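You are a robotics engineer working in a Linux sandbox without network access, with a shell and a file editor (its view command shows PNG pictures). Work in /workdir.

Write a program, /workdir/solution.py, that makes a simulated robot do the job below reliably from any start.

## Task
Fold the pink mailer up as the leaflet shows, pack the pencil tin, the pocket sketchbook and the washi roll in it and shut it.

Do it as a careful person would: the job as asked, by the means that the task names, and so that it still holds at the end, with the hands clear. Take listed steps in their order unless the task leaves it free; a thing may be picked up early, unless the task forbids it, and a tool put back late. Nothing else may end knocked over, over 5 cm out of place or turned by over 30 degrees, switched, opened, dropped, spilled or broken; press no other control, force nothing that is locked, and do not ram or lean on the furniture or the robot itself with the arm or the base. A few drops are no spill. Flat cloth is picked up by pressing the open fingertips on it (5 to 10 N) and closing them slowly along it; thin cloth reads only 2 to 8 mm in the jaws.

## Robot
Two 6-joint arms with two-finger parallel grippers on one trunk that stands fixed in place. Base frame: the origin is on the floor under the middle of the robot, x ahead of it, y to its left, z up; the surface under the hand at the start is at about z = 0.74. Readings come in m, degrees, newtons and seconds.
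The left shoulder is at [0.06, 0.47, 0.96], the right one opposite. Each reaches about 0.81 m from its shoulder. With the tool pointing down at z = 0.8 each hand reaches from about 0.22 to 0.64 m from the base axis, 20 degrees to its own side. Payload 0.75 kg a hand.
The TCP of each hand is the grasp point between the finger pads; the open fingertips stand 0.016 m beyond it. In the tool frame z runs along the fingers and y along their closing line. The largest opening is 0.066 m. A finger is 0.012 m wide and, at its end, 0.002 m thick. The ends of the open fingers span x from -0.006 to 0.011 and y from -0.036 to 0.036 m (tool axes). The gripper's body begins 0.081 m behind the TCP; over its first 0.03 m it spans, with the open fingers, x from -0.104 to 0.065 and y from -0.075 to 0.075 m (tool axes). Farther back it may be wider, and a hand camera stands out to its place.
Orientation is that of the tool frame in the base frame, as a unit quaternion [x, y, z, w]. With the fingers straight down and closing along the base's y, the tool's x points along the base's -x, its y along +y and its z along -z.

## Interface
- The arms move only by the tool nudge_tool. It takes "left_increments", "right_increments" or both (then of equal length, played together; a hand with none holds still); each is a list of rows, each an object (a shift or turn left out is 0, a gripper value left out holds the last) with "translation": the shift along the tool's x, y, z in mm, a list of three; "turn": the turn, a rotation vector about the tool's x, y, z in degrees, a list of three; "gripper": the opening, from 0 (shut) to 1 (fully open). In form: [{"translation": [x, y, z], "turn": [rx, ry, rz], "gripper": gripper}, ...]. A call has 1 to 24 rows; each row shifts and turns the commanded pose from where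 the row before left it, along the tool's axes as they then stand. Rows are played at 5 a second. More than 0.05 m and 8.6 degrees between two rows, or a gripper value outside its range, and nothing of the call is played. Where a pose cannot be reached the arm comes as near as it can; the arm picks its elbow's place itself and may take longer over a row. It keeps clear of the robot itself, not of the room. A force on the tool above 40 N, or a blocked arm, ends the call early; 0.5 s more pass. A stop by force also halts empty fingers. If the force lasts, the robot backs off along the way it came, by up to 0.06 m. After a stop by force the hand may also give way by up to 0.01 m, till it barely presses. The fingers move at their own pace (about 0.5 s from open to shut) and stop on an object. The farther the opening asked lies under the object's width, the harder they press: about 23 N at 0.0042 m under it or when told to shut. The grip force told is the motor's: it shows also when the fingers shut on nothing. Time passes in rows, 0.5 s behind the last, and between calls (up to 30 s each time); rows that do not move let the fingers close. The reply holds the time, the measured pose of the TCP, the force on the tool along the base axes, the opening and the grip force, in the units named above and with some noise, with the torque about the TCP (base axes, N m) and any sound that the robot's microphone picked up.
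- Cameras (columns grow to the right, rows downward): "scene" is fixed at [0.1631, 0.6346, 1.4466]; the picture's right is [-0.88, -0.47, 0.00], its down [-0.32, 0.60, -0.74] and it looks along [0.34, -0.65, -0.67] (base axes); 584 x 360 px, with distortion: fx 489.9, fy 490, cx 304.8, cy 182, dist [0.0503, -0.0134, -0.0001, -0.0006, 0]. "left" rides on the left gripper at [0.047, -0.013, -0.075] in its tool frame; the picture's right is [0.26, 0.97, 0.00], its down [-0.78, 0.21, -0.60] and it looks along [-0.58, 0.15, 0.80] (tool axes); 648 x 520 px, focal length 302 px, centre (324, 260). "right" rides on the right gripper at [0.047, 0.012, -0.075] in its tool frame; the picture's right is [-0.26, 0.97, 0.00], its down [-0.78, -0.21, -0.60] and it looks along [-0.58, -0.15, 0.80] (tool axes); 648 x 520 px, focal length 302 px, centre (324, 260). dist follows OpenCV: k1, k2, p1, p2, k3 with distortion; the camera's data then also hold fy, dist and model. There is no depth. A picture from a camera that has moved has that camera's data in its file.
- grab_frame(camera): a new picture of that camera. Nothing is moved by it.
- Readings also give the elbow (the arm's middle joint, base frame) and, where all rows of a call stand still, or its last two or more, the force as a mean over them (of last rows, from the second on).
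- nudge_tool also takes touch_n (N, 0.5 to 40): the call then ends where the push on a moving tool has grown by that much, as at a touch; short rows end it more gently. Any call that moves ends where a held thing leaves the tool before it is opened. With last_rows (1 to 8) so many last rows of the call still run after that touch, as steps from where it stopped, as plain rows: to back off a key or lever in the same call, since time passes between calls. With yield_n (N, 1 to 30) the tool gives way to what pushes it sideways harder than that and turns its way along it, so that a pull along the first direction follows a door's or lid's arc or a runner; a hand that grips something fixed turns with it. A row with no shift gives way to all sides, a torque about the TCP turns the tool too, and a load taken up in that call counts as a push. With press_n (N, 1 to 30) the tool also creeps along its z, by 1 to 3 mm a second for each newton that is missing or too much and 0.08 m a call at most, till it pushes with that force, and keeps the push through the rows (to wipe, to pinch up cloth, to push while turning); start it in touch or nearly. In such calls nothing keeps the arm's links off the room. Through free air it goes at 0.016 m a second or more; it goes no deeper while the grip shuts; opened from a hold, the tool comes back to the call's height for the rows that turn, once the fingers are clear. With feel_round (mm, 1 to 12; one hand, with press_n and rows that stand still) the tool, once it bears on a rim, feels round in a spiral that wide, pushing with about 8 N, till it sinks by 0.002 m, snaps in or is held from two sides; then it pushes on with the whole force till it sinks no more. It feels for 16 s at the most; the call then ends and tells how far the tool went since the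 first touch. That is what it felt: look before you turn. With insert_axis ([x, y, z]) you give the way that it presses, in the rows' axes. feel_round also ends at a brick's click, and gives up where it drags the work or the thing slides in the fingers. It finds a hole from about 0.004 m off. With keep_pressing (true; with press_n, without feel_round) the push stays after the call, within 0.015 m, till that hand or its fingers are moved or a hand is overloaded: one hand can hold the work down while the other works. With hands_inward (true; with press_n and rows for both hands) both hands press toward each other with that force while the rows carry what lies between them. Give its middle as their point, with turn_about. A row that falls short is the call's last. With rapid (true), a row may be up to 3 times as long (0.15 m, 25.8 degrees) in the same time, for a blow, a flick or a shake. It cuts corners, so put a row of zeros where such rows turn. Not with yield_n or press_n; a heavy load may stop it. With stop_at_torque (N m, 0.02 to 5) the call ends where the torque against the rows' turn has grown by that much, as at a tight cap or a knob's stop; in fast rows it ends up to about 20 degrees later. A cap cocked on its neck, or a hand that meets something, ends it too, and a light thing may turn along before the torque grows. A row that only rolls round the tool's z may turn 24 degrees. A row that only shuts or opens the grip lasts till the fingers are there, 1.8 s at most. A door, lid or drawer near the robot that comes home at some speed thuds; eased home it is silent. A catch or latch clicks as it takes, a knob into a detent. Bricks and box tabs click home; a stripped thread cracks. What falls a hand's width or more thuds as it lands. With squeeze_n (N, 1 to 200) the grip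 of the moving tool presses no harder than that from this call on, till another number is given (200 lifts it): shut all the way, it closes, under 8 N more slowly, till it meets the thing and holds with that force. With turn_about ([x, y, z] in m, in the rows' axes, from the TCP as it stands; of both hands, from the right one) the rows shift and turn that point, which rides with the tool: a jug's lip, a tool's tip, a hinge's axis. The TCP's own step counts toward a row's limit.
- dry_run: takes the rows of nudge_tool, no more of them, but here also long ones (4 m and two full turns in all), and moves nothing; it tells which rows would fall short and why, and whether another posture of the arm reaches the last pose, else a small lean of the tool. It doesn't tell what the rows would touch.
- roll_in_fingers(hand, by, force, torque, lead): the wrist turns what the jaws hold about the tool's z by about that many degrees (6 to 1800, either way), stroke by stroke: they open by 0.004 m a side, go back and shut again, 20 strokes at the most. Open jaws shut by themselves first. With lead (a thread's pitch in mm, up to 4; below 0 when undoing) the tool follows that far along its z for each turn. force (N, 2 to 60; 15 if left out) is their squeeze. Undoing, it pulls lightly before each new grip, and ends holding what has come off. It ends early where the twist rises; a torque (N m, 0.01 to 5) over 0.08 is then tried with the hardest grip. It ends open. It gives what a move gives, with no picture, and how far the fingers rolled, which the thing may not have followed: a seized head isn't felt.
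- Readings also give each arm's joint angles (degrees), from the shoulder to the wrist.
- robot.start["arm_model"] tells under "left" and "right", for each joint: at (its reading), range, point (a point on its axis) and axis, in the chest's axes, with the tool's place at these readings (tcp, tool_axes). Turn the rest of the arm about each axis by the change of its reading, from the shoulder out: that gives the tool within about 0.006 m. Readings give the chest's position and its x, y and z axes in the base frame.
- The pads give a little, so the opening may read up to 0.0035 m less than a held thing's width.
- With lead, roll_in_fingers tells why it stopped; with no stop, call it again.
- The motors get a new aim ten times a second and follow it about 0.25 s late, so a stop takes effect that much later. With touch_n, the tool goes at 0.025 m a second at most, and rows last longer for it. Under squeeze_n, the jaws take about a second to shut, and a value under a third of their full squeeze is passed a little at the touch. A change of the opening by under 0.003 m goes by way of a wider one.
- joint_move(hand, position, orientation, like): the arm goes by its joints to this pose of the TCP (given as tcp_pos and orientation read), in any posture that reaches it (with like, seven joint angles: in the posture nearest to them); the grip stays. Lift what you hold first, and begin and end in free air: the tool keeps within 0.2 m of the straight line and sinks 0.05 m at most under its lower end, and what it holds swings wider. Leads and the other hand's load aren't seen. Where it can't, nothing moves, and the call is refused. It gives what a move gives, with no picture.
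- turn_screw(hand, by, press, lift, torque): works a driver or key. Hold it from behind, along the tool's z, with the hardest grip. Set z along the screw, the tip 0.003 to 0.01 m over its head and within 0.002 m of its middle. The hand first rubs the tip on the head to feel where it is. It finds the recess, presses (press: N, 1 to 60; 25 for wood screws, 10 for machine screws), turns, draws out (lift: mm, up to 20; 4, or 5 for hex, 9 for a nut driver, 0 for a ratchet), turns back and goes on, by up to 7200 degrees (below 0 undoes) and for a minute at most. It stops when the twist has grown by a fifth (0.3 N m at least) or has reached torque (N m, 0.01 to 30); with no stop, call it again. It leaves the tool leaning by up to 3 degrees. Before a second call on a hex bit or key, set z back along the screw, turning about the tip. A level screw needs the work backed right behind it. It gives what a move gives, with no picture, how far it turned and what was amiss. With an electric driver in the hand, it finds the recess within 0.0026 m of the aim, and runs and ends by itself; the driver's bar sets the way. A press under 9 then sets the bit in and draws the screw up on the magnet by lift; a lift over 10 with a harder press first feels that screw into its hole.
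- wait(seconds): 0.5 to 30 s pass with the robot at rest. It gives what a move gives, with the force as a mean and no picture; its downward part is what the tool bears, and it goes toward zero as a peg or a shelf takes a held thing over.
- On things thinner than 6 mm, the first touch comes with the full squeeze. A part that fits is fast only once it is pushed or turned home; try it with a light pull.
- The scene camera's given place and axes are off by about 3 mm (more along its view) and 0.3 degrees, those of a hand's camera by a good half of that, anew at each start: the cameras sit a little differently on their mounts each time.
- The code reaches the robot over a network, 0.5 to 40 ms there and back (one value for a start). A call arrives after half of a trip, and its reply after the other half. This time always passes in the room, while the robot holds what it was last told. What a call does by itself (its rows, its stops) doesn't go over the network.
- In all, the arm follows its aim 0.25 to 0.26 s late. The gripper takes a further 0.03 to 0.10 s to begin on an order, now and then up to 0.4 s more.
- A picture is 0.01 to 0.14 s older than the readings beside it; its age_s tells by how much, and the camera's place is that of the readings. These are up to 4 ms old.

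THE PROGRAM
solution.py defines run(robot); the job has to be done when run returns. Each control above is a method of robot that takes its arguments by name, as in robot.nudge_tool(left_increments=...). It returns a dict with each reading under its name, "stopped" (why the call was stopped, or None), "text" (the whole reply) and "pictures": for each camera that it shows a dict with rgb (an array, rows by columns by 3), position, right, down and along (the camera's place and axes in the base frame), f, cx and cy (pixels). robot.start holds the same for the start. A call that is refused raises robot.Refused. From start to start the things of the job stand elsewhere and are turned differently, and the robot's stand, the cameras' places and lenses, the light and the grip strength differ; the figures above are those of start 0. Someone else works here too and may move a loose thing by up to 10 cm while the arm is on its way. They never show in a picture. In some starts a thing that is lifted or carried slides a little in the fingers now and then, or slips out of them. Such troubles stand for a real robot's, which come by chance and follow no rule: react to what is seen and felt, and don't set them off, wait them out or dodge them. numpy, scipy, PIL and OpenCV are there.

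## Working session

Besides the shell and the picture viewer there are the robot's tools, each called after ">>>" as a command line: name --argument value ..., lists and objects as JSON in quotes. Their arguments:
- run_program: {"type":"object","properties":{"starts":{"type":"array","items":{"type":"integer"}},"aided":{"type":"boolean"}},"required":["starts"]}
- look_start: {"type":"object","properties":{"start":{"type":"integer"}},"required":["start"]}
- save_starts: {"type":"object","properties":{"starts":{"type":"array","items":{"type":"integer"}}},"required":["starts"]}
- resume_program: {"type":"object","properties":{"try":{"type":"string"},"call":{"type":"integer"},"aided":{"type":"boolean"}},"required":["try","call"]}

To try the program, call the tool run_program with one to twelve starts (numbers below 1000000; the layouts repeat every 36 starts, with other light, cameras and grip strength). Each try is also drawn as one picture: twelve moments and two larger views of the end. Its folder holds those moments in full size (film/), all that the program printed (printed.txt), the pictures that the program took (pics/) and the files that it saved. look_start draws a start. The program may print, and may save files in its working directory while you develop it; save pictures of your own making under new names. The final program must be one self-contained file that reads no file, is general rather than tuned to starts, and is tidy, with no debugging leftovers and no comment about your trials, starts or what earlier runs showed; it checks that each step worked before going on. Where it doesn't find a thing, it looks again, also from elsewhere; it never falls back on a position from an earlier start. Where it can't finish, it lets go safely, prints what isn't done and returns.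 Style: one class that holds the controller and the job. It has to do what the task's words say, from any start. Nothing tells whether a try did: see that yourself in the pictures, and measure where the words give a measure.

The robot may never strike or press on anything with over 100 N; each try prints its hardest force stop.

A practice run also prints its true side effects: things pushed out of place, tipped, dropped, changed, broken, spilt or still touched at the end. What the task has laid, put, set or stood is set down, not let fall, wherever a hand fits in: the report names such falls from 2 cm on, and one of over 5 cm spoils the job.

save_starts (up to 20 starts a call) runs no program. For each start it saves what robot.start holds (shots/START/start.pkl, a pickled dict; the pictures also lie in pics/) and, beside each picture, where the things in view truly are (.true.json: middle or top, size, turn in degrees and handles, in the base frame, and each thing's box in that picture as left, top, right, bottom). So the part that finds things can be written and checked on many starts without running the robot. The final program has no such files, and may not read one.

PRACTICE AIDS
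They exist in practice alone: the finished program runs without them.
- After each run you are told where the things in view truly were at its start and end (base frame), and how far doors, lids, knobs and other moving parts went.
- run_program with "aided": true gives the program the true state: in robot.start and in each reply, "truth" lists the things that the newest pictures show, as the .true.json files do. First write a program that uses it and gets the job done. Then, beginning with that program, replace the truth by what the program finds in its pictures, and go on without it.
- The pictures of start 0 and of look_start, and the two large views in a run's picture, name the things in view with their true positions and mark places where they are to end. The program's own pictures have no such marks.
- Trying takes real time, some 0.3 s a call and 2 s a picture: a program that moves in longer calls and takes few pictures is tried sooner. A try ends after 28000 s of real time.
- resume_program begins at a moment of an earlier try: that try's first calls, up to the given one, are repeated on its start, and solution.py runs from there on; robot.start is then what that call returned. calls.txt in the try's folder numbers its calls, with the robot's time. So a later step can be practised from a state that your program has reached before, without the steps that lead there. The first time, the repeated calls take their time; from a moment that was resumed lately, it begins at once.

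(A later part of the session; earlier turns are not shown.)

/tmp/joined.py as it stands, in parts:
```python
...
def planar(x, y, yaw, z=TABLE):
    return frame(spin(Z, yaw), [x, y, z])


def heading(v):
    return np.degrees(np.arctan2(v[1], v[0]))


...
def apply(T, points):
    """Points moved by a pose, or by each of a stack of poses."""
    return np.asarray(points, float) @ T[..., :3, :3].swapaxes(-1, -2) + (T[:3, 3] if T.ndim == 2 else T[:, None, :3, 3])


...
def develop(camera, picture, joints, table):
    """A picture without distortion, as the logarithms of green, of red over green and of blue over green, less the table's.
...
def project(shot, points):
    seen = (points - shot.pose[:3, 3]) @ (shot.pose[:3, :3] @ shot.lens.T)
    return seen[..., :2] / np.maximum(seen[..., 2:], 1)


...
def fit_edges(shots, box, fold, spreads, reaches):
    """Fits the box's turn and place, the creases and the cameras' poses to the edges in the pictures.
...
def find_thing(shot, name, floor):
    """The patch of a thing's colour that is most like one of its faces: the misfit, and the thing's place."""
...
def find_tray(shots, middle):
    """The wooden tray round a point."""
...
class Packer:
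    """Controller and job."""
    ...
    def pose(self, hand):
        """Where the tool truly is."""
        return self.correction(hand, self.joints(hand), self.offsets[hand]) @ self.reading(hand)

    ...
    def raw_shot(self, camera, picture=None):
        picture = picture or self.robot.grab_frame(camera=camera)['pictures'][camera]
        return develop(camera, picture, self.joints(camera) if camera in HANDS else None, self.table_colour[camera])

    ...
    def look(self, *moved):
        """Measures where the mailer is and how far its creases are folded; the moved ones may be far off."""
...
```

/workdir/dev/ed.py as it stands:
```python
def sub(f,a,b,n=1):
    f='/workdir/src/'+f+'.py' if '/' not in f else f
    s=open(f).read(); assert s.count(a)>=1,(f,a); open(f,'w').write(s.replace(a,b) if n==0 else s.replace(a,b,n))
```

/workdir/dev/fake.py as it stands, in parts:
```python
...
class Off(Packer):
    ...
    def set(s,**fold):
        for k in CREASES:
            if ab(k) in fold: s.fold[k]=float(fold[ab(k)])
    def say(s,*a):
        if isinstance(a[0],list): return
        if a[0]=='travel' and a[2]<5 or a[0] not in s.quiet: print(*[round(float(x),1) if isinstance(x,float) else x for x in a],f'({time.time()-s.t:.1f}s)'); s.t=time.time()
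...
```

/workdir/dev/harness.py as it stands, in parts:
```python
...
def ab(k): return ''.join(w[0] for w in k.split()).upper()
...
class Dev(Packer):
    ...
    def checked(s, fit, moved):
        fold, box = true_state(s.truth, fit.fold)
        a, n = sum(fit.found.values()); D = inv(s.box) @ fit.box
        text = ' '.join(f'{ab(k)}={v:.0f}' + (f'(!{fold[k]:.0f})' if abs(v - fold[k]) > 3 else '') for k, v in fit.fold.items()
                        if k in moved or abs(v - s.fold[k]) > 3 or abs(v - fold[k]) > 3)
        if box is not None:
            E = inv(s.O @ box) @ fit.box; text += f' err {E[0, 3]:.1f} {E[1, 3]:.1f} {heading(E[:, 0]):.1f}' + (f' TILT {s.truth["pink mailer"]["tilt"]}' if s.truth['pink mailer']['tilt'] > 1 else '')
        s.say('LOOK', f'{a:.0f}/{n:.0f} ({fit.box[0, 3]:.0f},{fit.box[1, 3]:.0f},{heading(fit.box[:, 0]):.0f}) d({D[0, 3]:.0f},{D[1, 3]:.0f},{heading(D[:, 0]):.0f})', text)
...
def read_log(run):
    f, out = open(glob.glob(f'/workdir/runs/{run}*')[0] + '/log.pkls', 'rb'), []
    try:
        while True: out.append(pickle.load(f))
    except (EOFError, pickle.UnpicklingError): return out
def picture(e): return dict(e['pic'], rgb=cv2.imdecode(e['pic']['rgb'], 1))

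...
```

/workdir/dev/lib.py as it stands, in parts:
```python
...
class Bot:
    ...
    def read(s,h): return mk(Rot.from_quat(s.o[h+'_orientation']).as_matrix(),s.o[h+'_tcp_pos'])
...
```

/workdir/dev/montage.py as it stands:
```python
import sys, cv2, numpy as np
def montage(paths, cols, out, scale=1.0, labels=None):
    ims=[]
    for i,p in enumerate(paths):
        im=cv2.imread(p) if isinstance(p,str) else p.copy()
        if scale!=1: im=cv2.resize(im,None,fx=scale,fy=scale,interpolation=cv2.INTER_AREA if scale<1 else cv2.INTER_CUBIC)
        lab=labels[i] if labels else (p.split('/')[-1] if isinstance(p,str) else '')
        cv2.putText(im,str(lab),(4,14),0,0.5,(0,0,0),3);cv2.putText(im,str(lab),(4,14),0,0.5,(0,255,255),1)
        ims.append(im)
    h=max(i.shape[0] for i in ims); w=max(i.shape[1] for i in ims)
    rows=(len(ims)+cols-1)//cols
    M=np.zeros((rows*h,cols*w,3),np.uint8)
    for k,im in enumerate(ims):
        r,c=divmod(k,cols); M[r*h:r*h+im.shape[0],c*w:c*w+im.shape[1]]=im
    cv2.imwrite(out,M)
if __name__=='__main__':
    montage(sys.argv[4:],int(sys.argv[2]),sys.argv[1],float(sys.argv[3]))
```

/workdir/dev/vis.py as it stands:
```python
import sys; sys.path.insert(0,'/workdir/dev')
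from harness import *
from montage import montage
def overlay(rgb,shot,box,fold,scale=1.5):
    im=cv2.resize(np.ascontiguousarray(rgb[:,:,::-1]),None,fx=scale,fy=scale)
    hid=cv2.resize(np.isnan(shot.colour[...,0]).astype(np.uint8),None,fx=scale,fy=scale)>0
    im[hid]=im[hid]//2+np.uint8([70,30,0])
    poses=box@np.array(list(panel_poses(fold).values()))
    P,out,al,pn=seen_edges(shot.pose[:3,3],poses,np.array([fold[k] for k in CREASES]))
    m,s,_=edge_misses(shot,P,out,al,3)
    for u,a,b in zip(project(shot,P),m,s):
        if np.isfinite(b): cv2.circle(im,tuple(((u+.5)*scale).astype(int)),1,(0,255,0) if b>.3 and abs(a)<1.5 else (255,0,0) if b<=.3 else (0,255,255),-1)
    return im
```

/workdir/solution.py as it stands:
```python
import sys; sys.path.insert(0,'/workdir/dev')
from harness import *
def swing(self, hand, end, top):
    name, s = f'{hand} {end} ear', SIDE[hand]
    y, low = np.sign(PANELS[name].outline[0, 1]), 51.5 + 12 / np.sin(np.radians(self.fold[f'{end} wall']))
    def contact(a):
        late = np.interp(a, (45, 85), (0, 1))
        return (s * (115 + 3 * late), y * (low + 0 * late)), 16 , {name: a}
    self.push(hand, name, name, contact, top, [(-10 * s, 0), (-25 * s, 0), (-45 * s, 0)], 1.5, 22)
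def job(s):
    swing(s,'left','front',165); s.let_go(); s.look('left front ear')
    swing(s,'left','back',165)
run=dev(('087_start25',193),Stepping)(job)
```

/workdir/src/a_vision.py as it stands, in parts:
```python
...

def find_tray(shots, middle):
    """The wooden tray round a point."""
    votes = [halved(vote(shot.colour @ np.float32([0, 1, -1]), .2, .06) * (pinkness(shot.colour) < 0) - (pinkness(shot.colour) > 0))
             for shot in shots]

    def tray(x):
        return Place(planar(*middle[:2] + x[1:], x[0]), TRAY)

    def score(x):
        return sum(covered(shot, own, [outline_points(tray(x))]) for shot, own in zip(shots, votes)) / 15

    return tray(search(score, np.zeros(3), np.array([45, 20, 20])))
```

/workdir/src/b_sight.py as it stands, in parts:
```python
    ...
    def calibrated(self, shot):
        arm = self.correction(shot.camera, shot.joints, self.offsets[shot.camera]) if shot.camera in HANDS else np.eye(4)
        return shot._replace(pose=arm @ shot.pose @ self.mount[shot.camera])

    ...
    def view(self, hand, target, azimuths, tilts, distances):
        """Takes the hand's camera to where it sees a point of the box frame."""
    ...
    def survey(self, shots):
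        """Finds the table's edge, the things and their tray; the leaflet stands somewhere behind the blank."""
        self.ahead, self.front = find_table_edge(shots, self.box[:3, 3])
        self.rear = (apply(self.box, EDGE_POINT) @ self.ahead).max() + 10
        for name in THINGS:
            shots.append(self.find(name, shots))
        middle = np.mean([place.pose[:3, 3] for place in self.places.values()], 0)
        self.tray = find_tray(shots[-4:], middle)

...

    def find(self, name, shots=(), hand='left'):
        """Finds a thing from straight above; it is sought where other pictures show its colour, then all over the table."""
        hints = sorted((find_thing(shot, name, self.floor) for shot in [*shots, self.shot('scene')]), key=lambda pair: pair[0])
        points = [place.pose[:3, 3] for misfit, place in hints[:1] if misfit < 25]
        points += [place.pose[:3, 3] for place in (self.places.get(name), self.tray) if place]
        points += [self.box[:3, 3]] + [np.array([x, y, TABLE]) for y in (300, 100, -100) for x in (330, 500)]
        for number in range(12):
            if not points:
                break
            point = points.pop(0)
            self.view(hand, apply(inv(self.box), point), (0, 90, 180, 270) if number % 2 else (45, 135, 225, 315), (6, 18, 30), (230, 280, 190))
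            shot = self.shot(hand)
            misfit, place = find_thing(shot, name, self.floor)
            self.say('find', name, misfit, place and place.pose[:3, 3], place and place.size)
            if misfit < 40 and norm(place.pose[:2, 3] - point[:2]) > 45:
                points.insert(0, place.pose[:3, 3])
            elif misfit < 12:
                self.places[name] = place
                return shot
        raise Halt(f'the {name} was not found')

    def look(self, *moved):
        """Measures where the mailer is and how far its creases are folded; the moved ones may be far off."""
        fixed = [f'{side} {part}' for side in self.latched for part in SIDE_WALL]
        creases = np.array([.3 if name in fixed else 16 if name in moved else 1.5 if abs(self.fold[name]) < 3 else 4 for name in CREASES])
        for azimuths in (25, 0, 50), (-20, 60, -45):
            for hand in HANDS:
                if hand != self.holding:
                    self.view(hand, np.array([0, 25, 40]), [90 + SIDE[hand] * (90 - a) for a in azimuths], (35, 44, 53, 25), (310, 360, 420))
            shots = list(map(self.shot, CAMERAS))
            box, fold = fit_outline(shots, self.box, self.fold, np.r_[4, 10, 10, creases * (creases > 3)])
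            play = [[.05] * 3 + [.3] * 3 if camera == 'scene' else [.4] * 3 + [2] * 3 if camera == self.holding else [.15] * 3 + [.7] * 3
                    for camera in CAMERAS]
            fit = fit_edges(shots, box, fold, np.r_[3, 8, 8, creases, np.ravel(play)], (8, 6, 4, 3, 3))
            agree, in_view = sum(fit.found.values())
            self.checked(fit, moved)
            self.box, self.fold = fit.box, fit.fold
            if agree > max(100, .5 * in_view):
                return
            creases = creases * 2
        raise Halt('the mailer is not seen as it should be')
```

```bash
cd /workdir/dev; python - <<'E'
from ed import sub
sub('b_sight','''            fit = fit_edges(shots, box, fold, np.r_[3, 8, 8, creases, np.ravel(play)], (8, 6, 4, 3, 3))
''','''            spreads = np.r_[3, 8, 8, creases, np.ravel(play)]
            fit = fit_edges(shots, box, fold, spreads, (8, 6, 4, 3, 3))
            for name in moved:
                if fit.found[name] @ [1, -.7] < 0:
                    others = [fit_edges(shots, fit.box, {**fit.fold, name: a}, spreads, (8, 5, 3, 3)) for a in range(0, 110, 15)]
                    fit = max([fit] + others, key=lambda fit: sum(fit.found.values()) @ [1, -.5])
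''')
E
cat > relook.py <<'E'
from fake import *
# relook.py RUN n moved... : repeats the look that ended with call n
def relook(run,n,moved,**fold):
    log=[e for e in read_log(run) if n-2<=e['n']<=n]
    s=Off(np.eye(4)); s.__dict__.update({k:v for k,v in log[-1]['state'].items() if k not in('n','stage')}); s.set(**fold)
    s.view=lambda *a:None
    def raw(camera,pic=None):
        e=[e for e in log if e['cam']==camera][0]; s.now=e['now']
        return Packer.raw_shot(s,camera,picture(e))
    s.raw_shot=raw; s.truth={}
    for e in log: s.truth.update(e['truth'])
    s.quiet=(); s.checked=lambda fit,moved:(Dev.checked(s,fit,moved),print({ab(k):fit.found[k].round().tolist() for k in moved}))
    s.look(*moved); return s
if __name__=='__main__':
    names={ab(k):k for k in CREASES}
    relook(sys.argv[1],int(sys.argv[2]),[names[k] for k in sys.argv[3:]])
E
python relook.py 091 209 LFE FW;python relook.py 092 252 LFE FW; python relook.py 091 251 LBE BW
```

```text
LOOK 1045/1082 (383,-111,-95) d(5,9,-5) FW=72 LFE=8 err -0.6 -0.3 0.1 (1.2s)
{'LFE': [41.0, 41.0], 'FW': [143.0, 153.0]}
LOOK 1053/1083 (383,-109,-95) d(4,9,-5) FW=72 LFE=9 err -1.0 -0.4 0.4 (1.0s)
{'LFE': [41.0, 42.0], 'FW': [143.0, 153.0]}
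LOOK 986/1101 (387,-134,-97) d(23,5,-2) BW=47 LFE=83(!7) LBE=69 err -1.1 0.3 -0.4 (0.4s)
{'LBE': [33.0, 36.0], 'BW': [110.0, 111.0]}
```

```bash
cd /workdir/dev; grep -h "find" ../runs/087_start{0,28}/out.txt | cut -c1-110 | head -24; cat > t42.py <<'E'
from vis import *
ims=[]
for run,ns in(('087_start0',None),):
    log=read_log(run)
    L=[l.split() for l in open(glob.glob(f'/workdir/runs/{run}')[0]+'/out.txt') if ' find washi' in l]
    for l in L[:3]:
        e=[e for e in log if e['n']==int(l[0])][0]; p=picture(e)
        sh=develop('left',p,None,e['state']['table_colour']['left'])
        light,red,blue=cv2.blur(sh.colour,(3,3)).transpose(2,0,1); m=THINGS['washi roll'].has_colour(red,blue)
        c=np.median(np.argwhere(m),0).astype(int); sl=np.s_[max(0,c[0]-70):c[0]+70,max(0,c[1]-70):c[1]+70]
        im=np.ascontiguousarray(p['rgb'][:,:,::-1]); im2=im.copy(); im2[m]=(255,0,0)
        ims+=[cv2.resize(im[sl],(280,280)),cv2.resize(im2[sl],(280,280))]
montage(ims,6,'/workdir/view/a.png',.8,['']*len(ims))
E
python t42.py
```

```text
0 MARK STAGE find the mailer and the things 0s cpu1
30 find pencil tin 4.1 [670.1 284.5 746. ] (34, 72, 16)
33 find pocket sketchbook 2.8 [517.8 299.6 746. ] (50, 38, 17)
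36 find washi roll 17.7 [604.  300.1 746. ] (16, 44, 44)
38 find washi roll inf None None
40 find washi roll 25.8 [543.1 274.  746. ] (16, 44, 44)
42 find washi roll 2.7 [594.7 291.  746. ] (44, 44, 16)
44 find washi roll 15.7 [603.9 302.  746. ] (16, 44, 44)
46 find washi roll 18.8 [589.5 297.6 746. ] (44, 44, 16)
48 find washi roll 16.0 [603.3 302.8 746. ] (16, 44, 44)
50 find washi roll 15.1 [584.3 280.7 746. ] (44, 44, 16)
52 find washi roll 4.4 [595.3 291.1 746. ] (44, 44, 16)
0 MARK STAGE find the mailer and the things 0s cpu1
32 find pencil tin inf None None
34 find pencil tin inf None None
36 find pencil tin inf None None
38 find pencil tin inf None None
40 find pencil tin inf None None
42 find pencil tin inf None None
44 find pencil tin inf None None
numpy/_core/fromnumeric.py:3860: RuntimeWarning: Mean of empty slice.
  return _methods._mean(a, axis=axis, dtype=dtype,
numpy/_core/_methods.py:136: RuntimeWarning: invalid value encountered in divide
  ret = um.true_divide(
/workdir/dev/t42.py:10: RuntimeWarning: invalid value encountered in cast
  c=np.median(np.argwhere(m),0).astype(int); sl=np.s_[max(0,c[0]-70):c[0]+70,max(0,c[1]-70):c[1]+70]
/workdir/dev/t42.py:10: RuntimeWarning: overflow encountered in scalar subtract
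  c=np.median(np.argwhere(m),0).astype(int); sl=np.s_[max(0,c[0]-70):c[0]+70,max(0,c[1]-70):c[1]+70]
Traceback (most recent call last):
  File "/workdir/dev/t42.py", line 12, in <module>
    ims+=[cv2.resize(im[sl],(280,280)),cv2.resize(im2[sl],(280,280))]
          ~~~~~~~~~~^^^^^^^^^^^^^^^^^^
cv2.error: OpenCV(4.12.0) /io/opencv/modules/imgproc/src/resize.cpp:4208: error: (-215:Assertion failed) !ssize.empty() in function 'resize'
```

View /workdir/view/a.png

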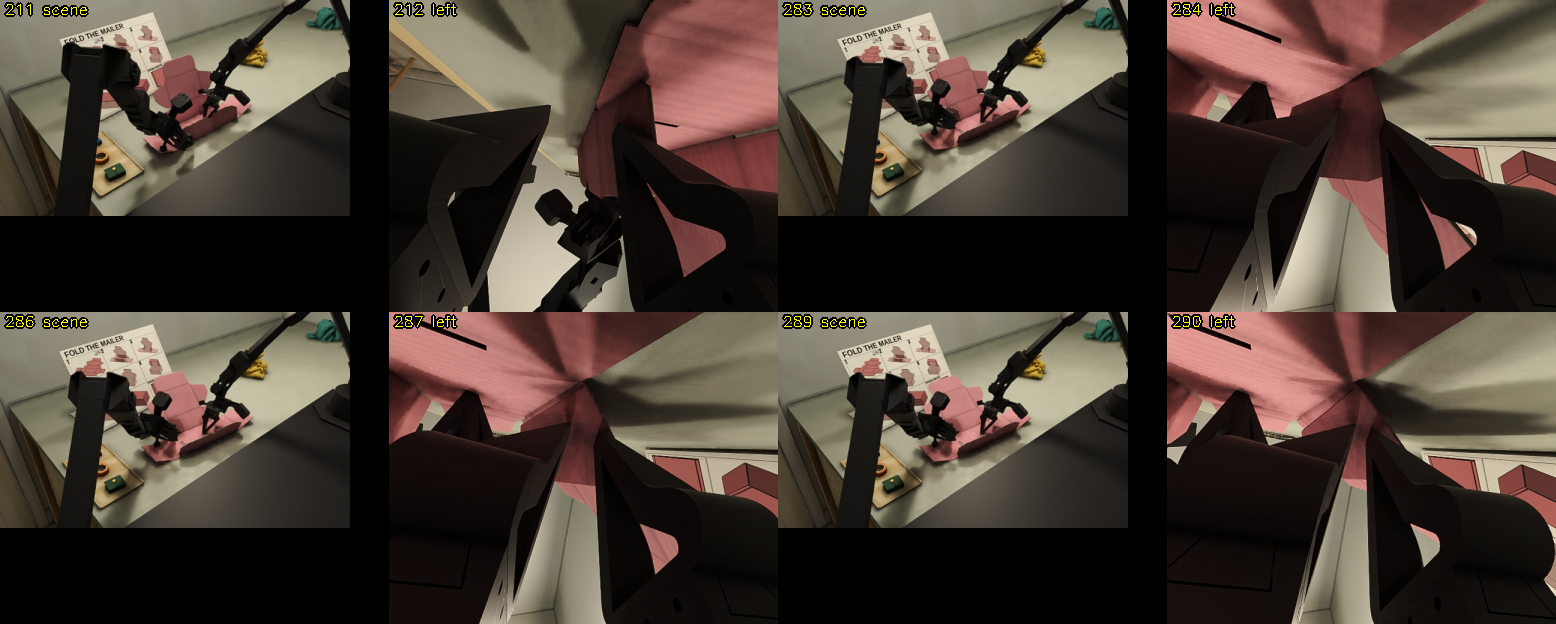

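```bash
cd /workdir/dev; cat > t42.py <<'E'
from vis import *
ims=[]
log=read_log('087_start0')
for n in 36,38,42:
    e=[e for e in log if e['n']==n][0]; p=picture(e)
    sh=develop('left',p,None,e['state']['table_colour']['left'])
    light,red,blue=cv2.blur(sh.colour,(3,3)).transpose(2,0,1); m=THINGS['washi roll'].has_colour(red,blue)
    c=project(sh,np.array([[595,291,762.]]))[0][::-1].astype(int); sl=np.s_[max(0,c[0]-70):c[0]+70,max(0,c[1]-70):c[1]+70]
    im=np.ascontiguousarray(p['rgb'][:,:,::-1]); im2=im.copy(); im2[m]=(255,0,0)
    ims+=[cv2.resize(im[sl],(240,240)),cv2.resize(im2[sl],(240,240))]
    d=(red-blue)[sl]; k=d>np.nanpercentile(d,93); print(n,e['state']['table_colour']['left'].round(2).tolist(),[np.nanpercentile(v[sl][k],[10,50,90]).round(2).tolist() for v in(light,red,blue)],p['rgb'][sl][k].mean(0),np.nanmedian(d))
montage(ims,6,'/workdir/view/a.png',.8,['']*len(ims))
E
python t42.py
```

```text
36 [5.34, -0.02, -0.07] [[-0.41, -0.32, -0.3], [0.41, 0.45, 0.46], [-0.89, -0.81, -0.64]] [219.8 139.9  53.5] 0.250125
38 [5.34, -0.02, -0.07] [[-0.1, -0.09, -0.09], [-0.0, -0.0, -0.0], [-0.02, -0.02, -0.02]] [178.4 182.2 166.4] 0.010895624
42 [5.34, -0.02, -0.07] [[-1.38, -0.77, -0.64], [0.55, 0.61, 0.66], [-0.99, -0.87, -0.67]] [156.9  82.3  27.4] 0.3193943
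```

View /workdir/view/a.png

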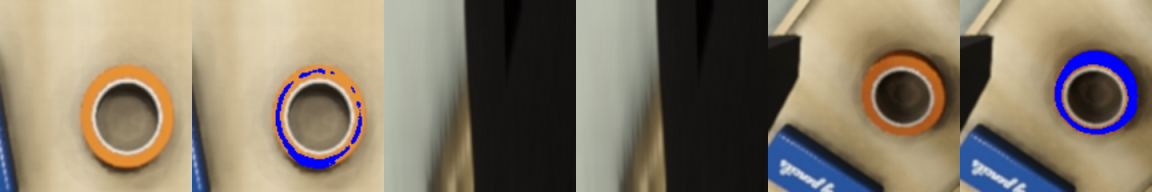

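```bash
cd /workdir/dev; python - <<'E'
from ed import sub
sub('a_vision',"(red > .45) & (blue < -.45) & (red - blue > 1.15)","(red > .24) & (blue < -.45) & (red - blue > .95)")
E
cat > t43.py <<'E'
from fake import *
import warnings; warnings.simplefilter('ignore')
for n in range(36):
    tr=pickle.load(open(f'/workdir/shots/{n}/truth.pkl','rb'))
    if n==0: print(type(tr), list(tr)[:5] if isinstance(tr,dict) else tr[0])
    T={t['name']:t for t in (tr if isinstance(tr,list) else tr.values())} if not isinstance(tr,dict) else tr
    try:
        b=T['order board']; P=planar(*np.array(b['centre'][:2])*1000,b['yaw'])
        print(n,(np.array(b['centre'][:2])*1000).round().astype(int),round(b['yaw']),[apply(inv(P),np.array(T[k]['centre'])*1000)[:2].round().astype(int).tolist() for k in THINGS if k in T],end=' | ' if n%2==0 else '\n')
    except KeyError: print(n,'-',end=' | ' if n%2==0 else '\n')
E
python t43.py | cut -c1-200
```

```text
<class 'dict'> ['pink mailer', 'pencil tin', 'pink mailer inside', 'pocket sketchbook', 'washi roll']
0 - | 1 -
2 [443 170] -91 [[0, 76], [-1, -78], [0, 0]] | 3 [406 174] -90 [[1, 76], [0, -78], [0, 0]]
4 [442 132] -87 [[1, 76], [-1, -78], [0, 0]] | 5 [450 292] 85 [[0, 76], [0, -77], [0, 0]]
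6 - | 7 -
8 [395 121] -99 [[1, 76], [-1, -78], [0, 0]] | 9 [372 181] -91 [[1, 76], [0, -78], [0, 0]]
10 [520 140] 0 [[0, 76], [0, -78], [0, 0]] | 11 [452  75] -95 [[-1, 76], [1, -77], [0, 0]]
12 [419 208] -96 [[0, 76], [0, -77], [0, 0]] | 13 [431 242] 88 [[-1, 76], [1, -78], [0, 0]]
14 - | 15 [559 127] -98 [[-1, 76], [1, -79], [0, 0]]
16 [403 213] -94 [[0, 76], [-1, -77], [0, 0]] | 17 -
18 - | 19 [465 114] -94 [[-1, 76], [0, -78], [0, 0]]
20 - | 21 [429 131] -86 [[-1, 75], [1, -78], [0, 0]]
22 [382 115] -90 [[0, 76], [0, -78], [0, 0]] | 23 [460 282] -85 [[0, 76], [-1, -77], [0, 0]]
24 [450 179] 91 [[0, 76], [0, -78], [0, 0]] | 25 [448 239] -90 [[0, 76], [0, -78], [0, 0]]
26 [494 142] 85 [[-1, 76], [1, -78], [0, 0]] | 27 -
28 [273 315] 41 [[0, 76], [1, -79], [0, 0]] | 29 [445 279] -95 [[-1, 75], [1, -78], [0, 0]]
30 [470 227] -95 [[0, 76], [0, -78], [0, 0]] | 31 -
32 [383 120] -96 [[-1, 76], [0, -77], [0, 0]] | 33 -
34 - | 35 -
```

```bash
cd /workdir/dev; python - <<'E'
from ed import sub
t=open('/workdir/src/b_sight.py').read()
a=t.index('    def find(self'); b=t.index('    def look(self')
t=t[:a]+'''    def find(self, name, shots=(), hand='left'):
        """Finds a thing from straight above; it is sought where other pictures show its colour, then all over the table."""
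        hints = sorted((find_thing(shot, name, self.floor) for shot in [*shots, self.shot('scene')]), key=lambda pair: pair[0])
        places = [self.places.get(name), hints[0][0] < 25 and hints[0][1], self.tray or next(iter(self.places.values()), None)]
        points, tried = [place.pose[:3, 3] for place in places if place], []
        points += [np.array([x, y, TABLE]) for y in (250, 60, -130, 420) for x in (450, 280, 620)]
        while points:
            point = points.pop(0)
            before = sum(norm((point - other)[:2]) < 45 for other in tried)
            if before < 3:
                tried.append(point)
                self.view(hand, apply(inv(self.box), point), np.arange(0, 360, 90) + 45 + 30 * before, (6, 18, 30), (230, 280, 190))
                shot = self.shot(hand)
                misfit, place = find_thing(shot, name, self.floor)
                self.say('find', name, misfit, place and place.pose[:3, 3], place and place.size)
                if misfit < 10 + 3 * before and norm(place.pose[:2, 3] - point[:2]) < 45:
                    self.places[name] = place
                    return shot
                if misfit < 40:
                    points.insert(0, place.pose[:3, 3])
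        raise Halt(f'the {name} was not found')

'''+t[b:]
open('/workdir/src/b_sight.py','w').write(t)
sub('b_sight','''        middle = np.mean([place.pose[:3, 3] for place in self.places.values()], 0)
        self.tray = find_tray(shots[-4:], middle)''','''        self.tray = find_tray(shots[-3:], np.array([place.pose[:2, 3] for place in self.places.values()]))''')
sub('a_vision','''def find_tray(shots, middle):
    """The wooden tray round a point."""''','''def find_tray(shots, points):
    """The wooden tray along which these points lie."""
    middle = points.mean(0)
    row = heading(np.linalg.svd(points - middle)[2][0])''')
sub('a_vision',"planar(*middle[:2] + x[1:], x[0])","planar(*middle + x[1:], row + 90 + x[0])")
sub('a_vision',"np.array([45, 20, 20])","np.array([3, 4, 4])")
E
cat > t44.py <<'E'
from fake import *
import warnings; warnings.simplefilter('ignore')
for run in glob.glob('/workdir/runs/08[4-7]*'):
    log=read_log(run.split('/')[-1]); out=[]
    for l in open(run+'/out.txt'):
        w=l.split()
        if w[1]=='find':
            name=' '.join(w[2:4]); e=[e for e in log if e['n']==int(w[0])][0]
            s=Off(np.eye(4)); s.__dict__.update(e['state']); s.now=e['now']
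            m,p=find_thing(s.calibrated(s.raw_shot('left',picture(e))),name,s.floor); t=e['truth'].get(name)
            if t: out.append('%s%.0f(%.0f)'%(name[-3],m,norm(p.pose[:2,3]-np.array(t['centre'][:2])*1000) if p else 99))
            elif m<40: out.append('FALSE%s%.0f'%(name[-3],m))
    print(run[-12:],*out)
E
python t44.py
```

```text
s/085_start3
/087_start20 t3(6) o2(5) o3(6)
s/086_start8
/087_start28 tinf(99) tinf(99) tinf(99) tinf(99) tinf(99) tinf(99) tinf(99)
/085_start20
/085_start25
/084_start20 t3(6) o2(5) o2(6)
/085_start29
/087_start13 t3(6) o2(6) o3(6)
s/084_start8 t4(3) o1(3) o3(4)
/084_start25 t5(5) o2(5) o2(6)
s/086_start1
s/087_start0 t4(6) o3(7) o3(7) oinf(99) o23(46) o2(7) o3(7) o18(4) o4(7) o16(14) o2(7)
s/087_start3 t3(1) o2(2) o7(4)
/087_start11 t5(6) o1(7) o2(5)
s/084_start3 t3(1) o2(1) o10(5)
/087_start25 t5(5) o2(4) o2(5)
s/087_start8 t3(3) o1(3) o3(4)
```

```bash
cd /workdir; printf "import sys; sys.path.insert(0,'/workdir/dev')\nfrom harness import *\nrun=dev()(lambda s: s.go(8))\n" > solution.py; cp solution.py dev/stub.py
```

```text
(no output)
```

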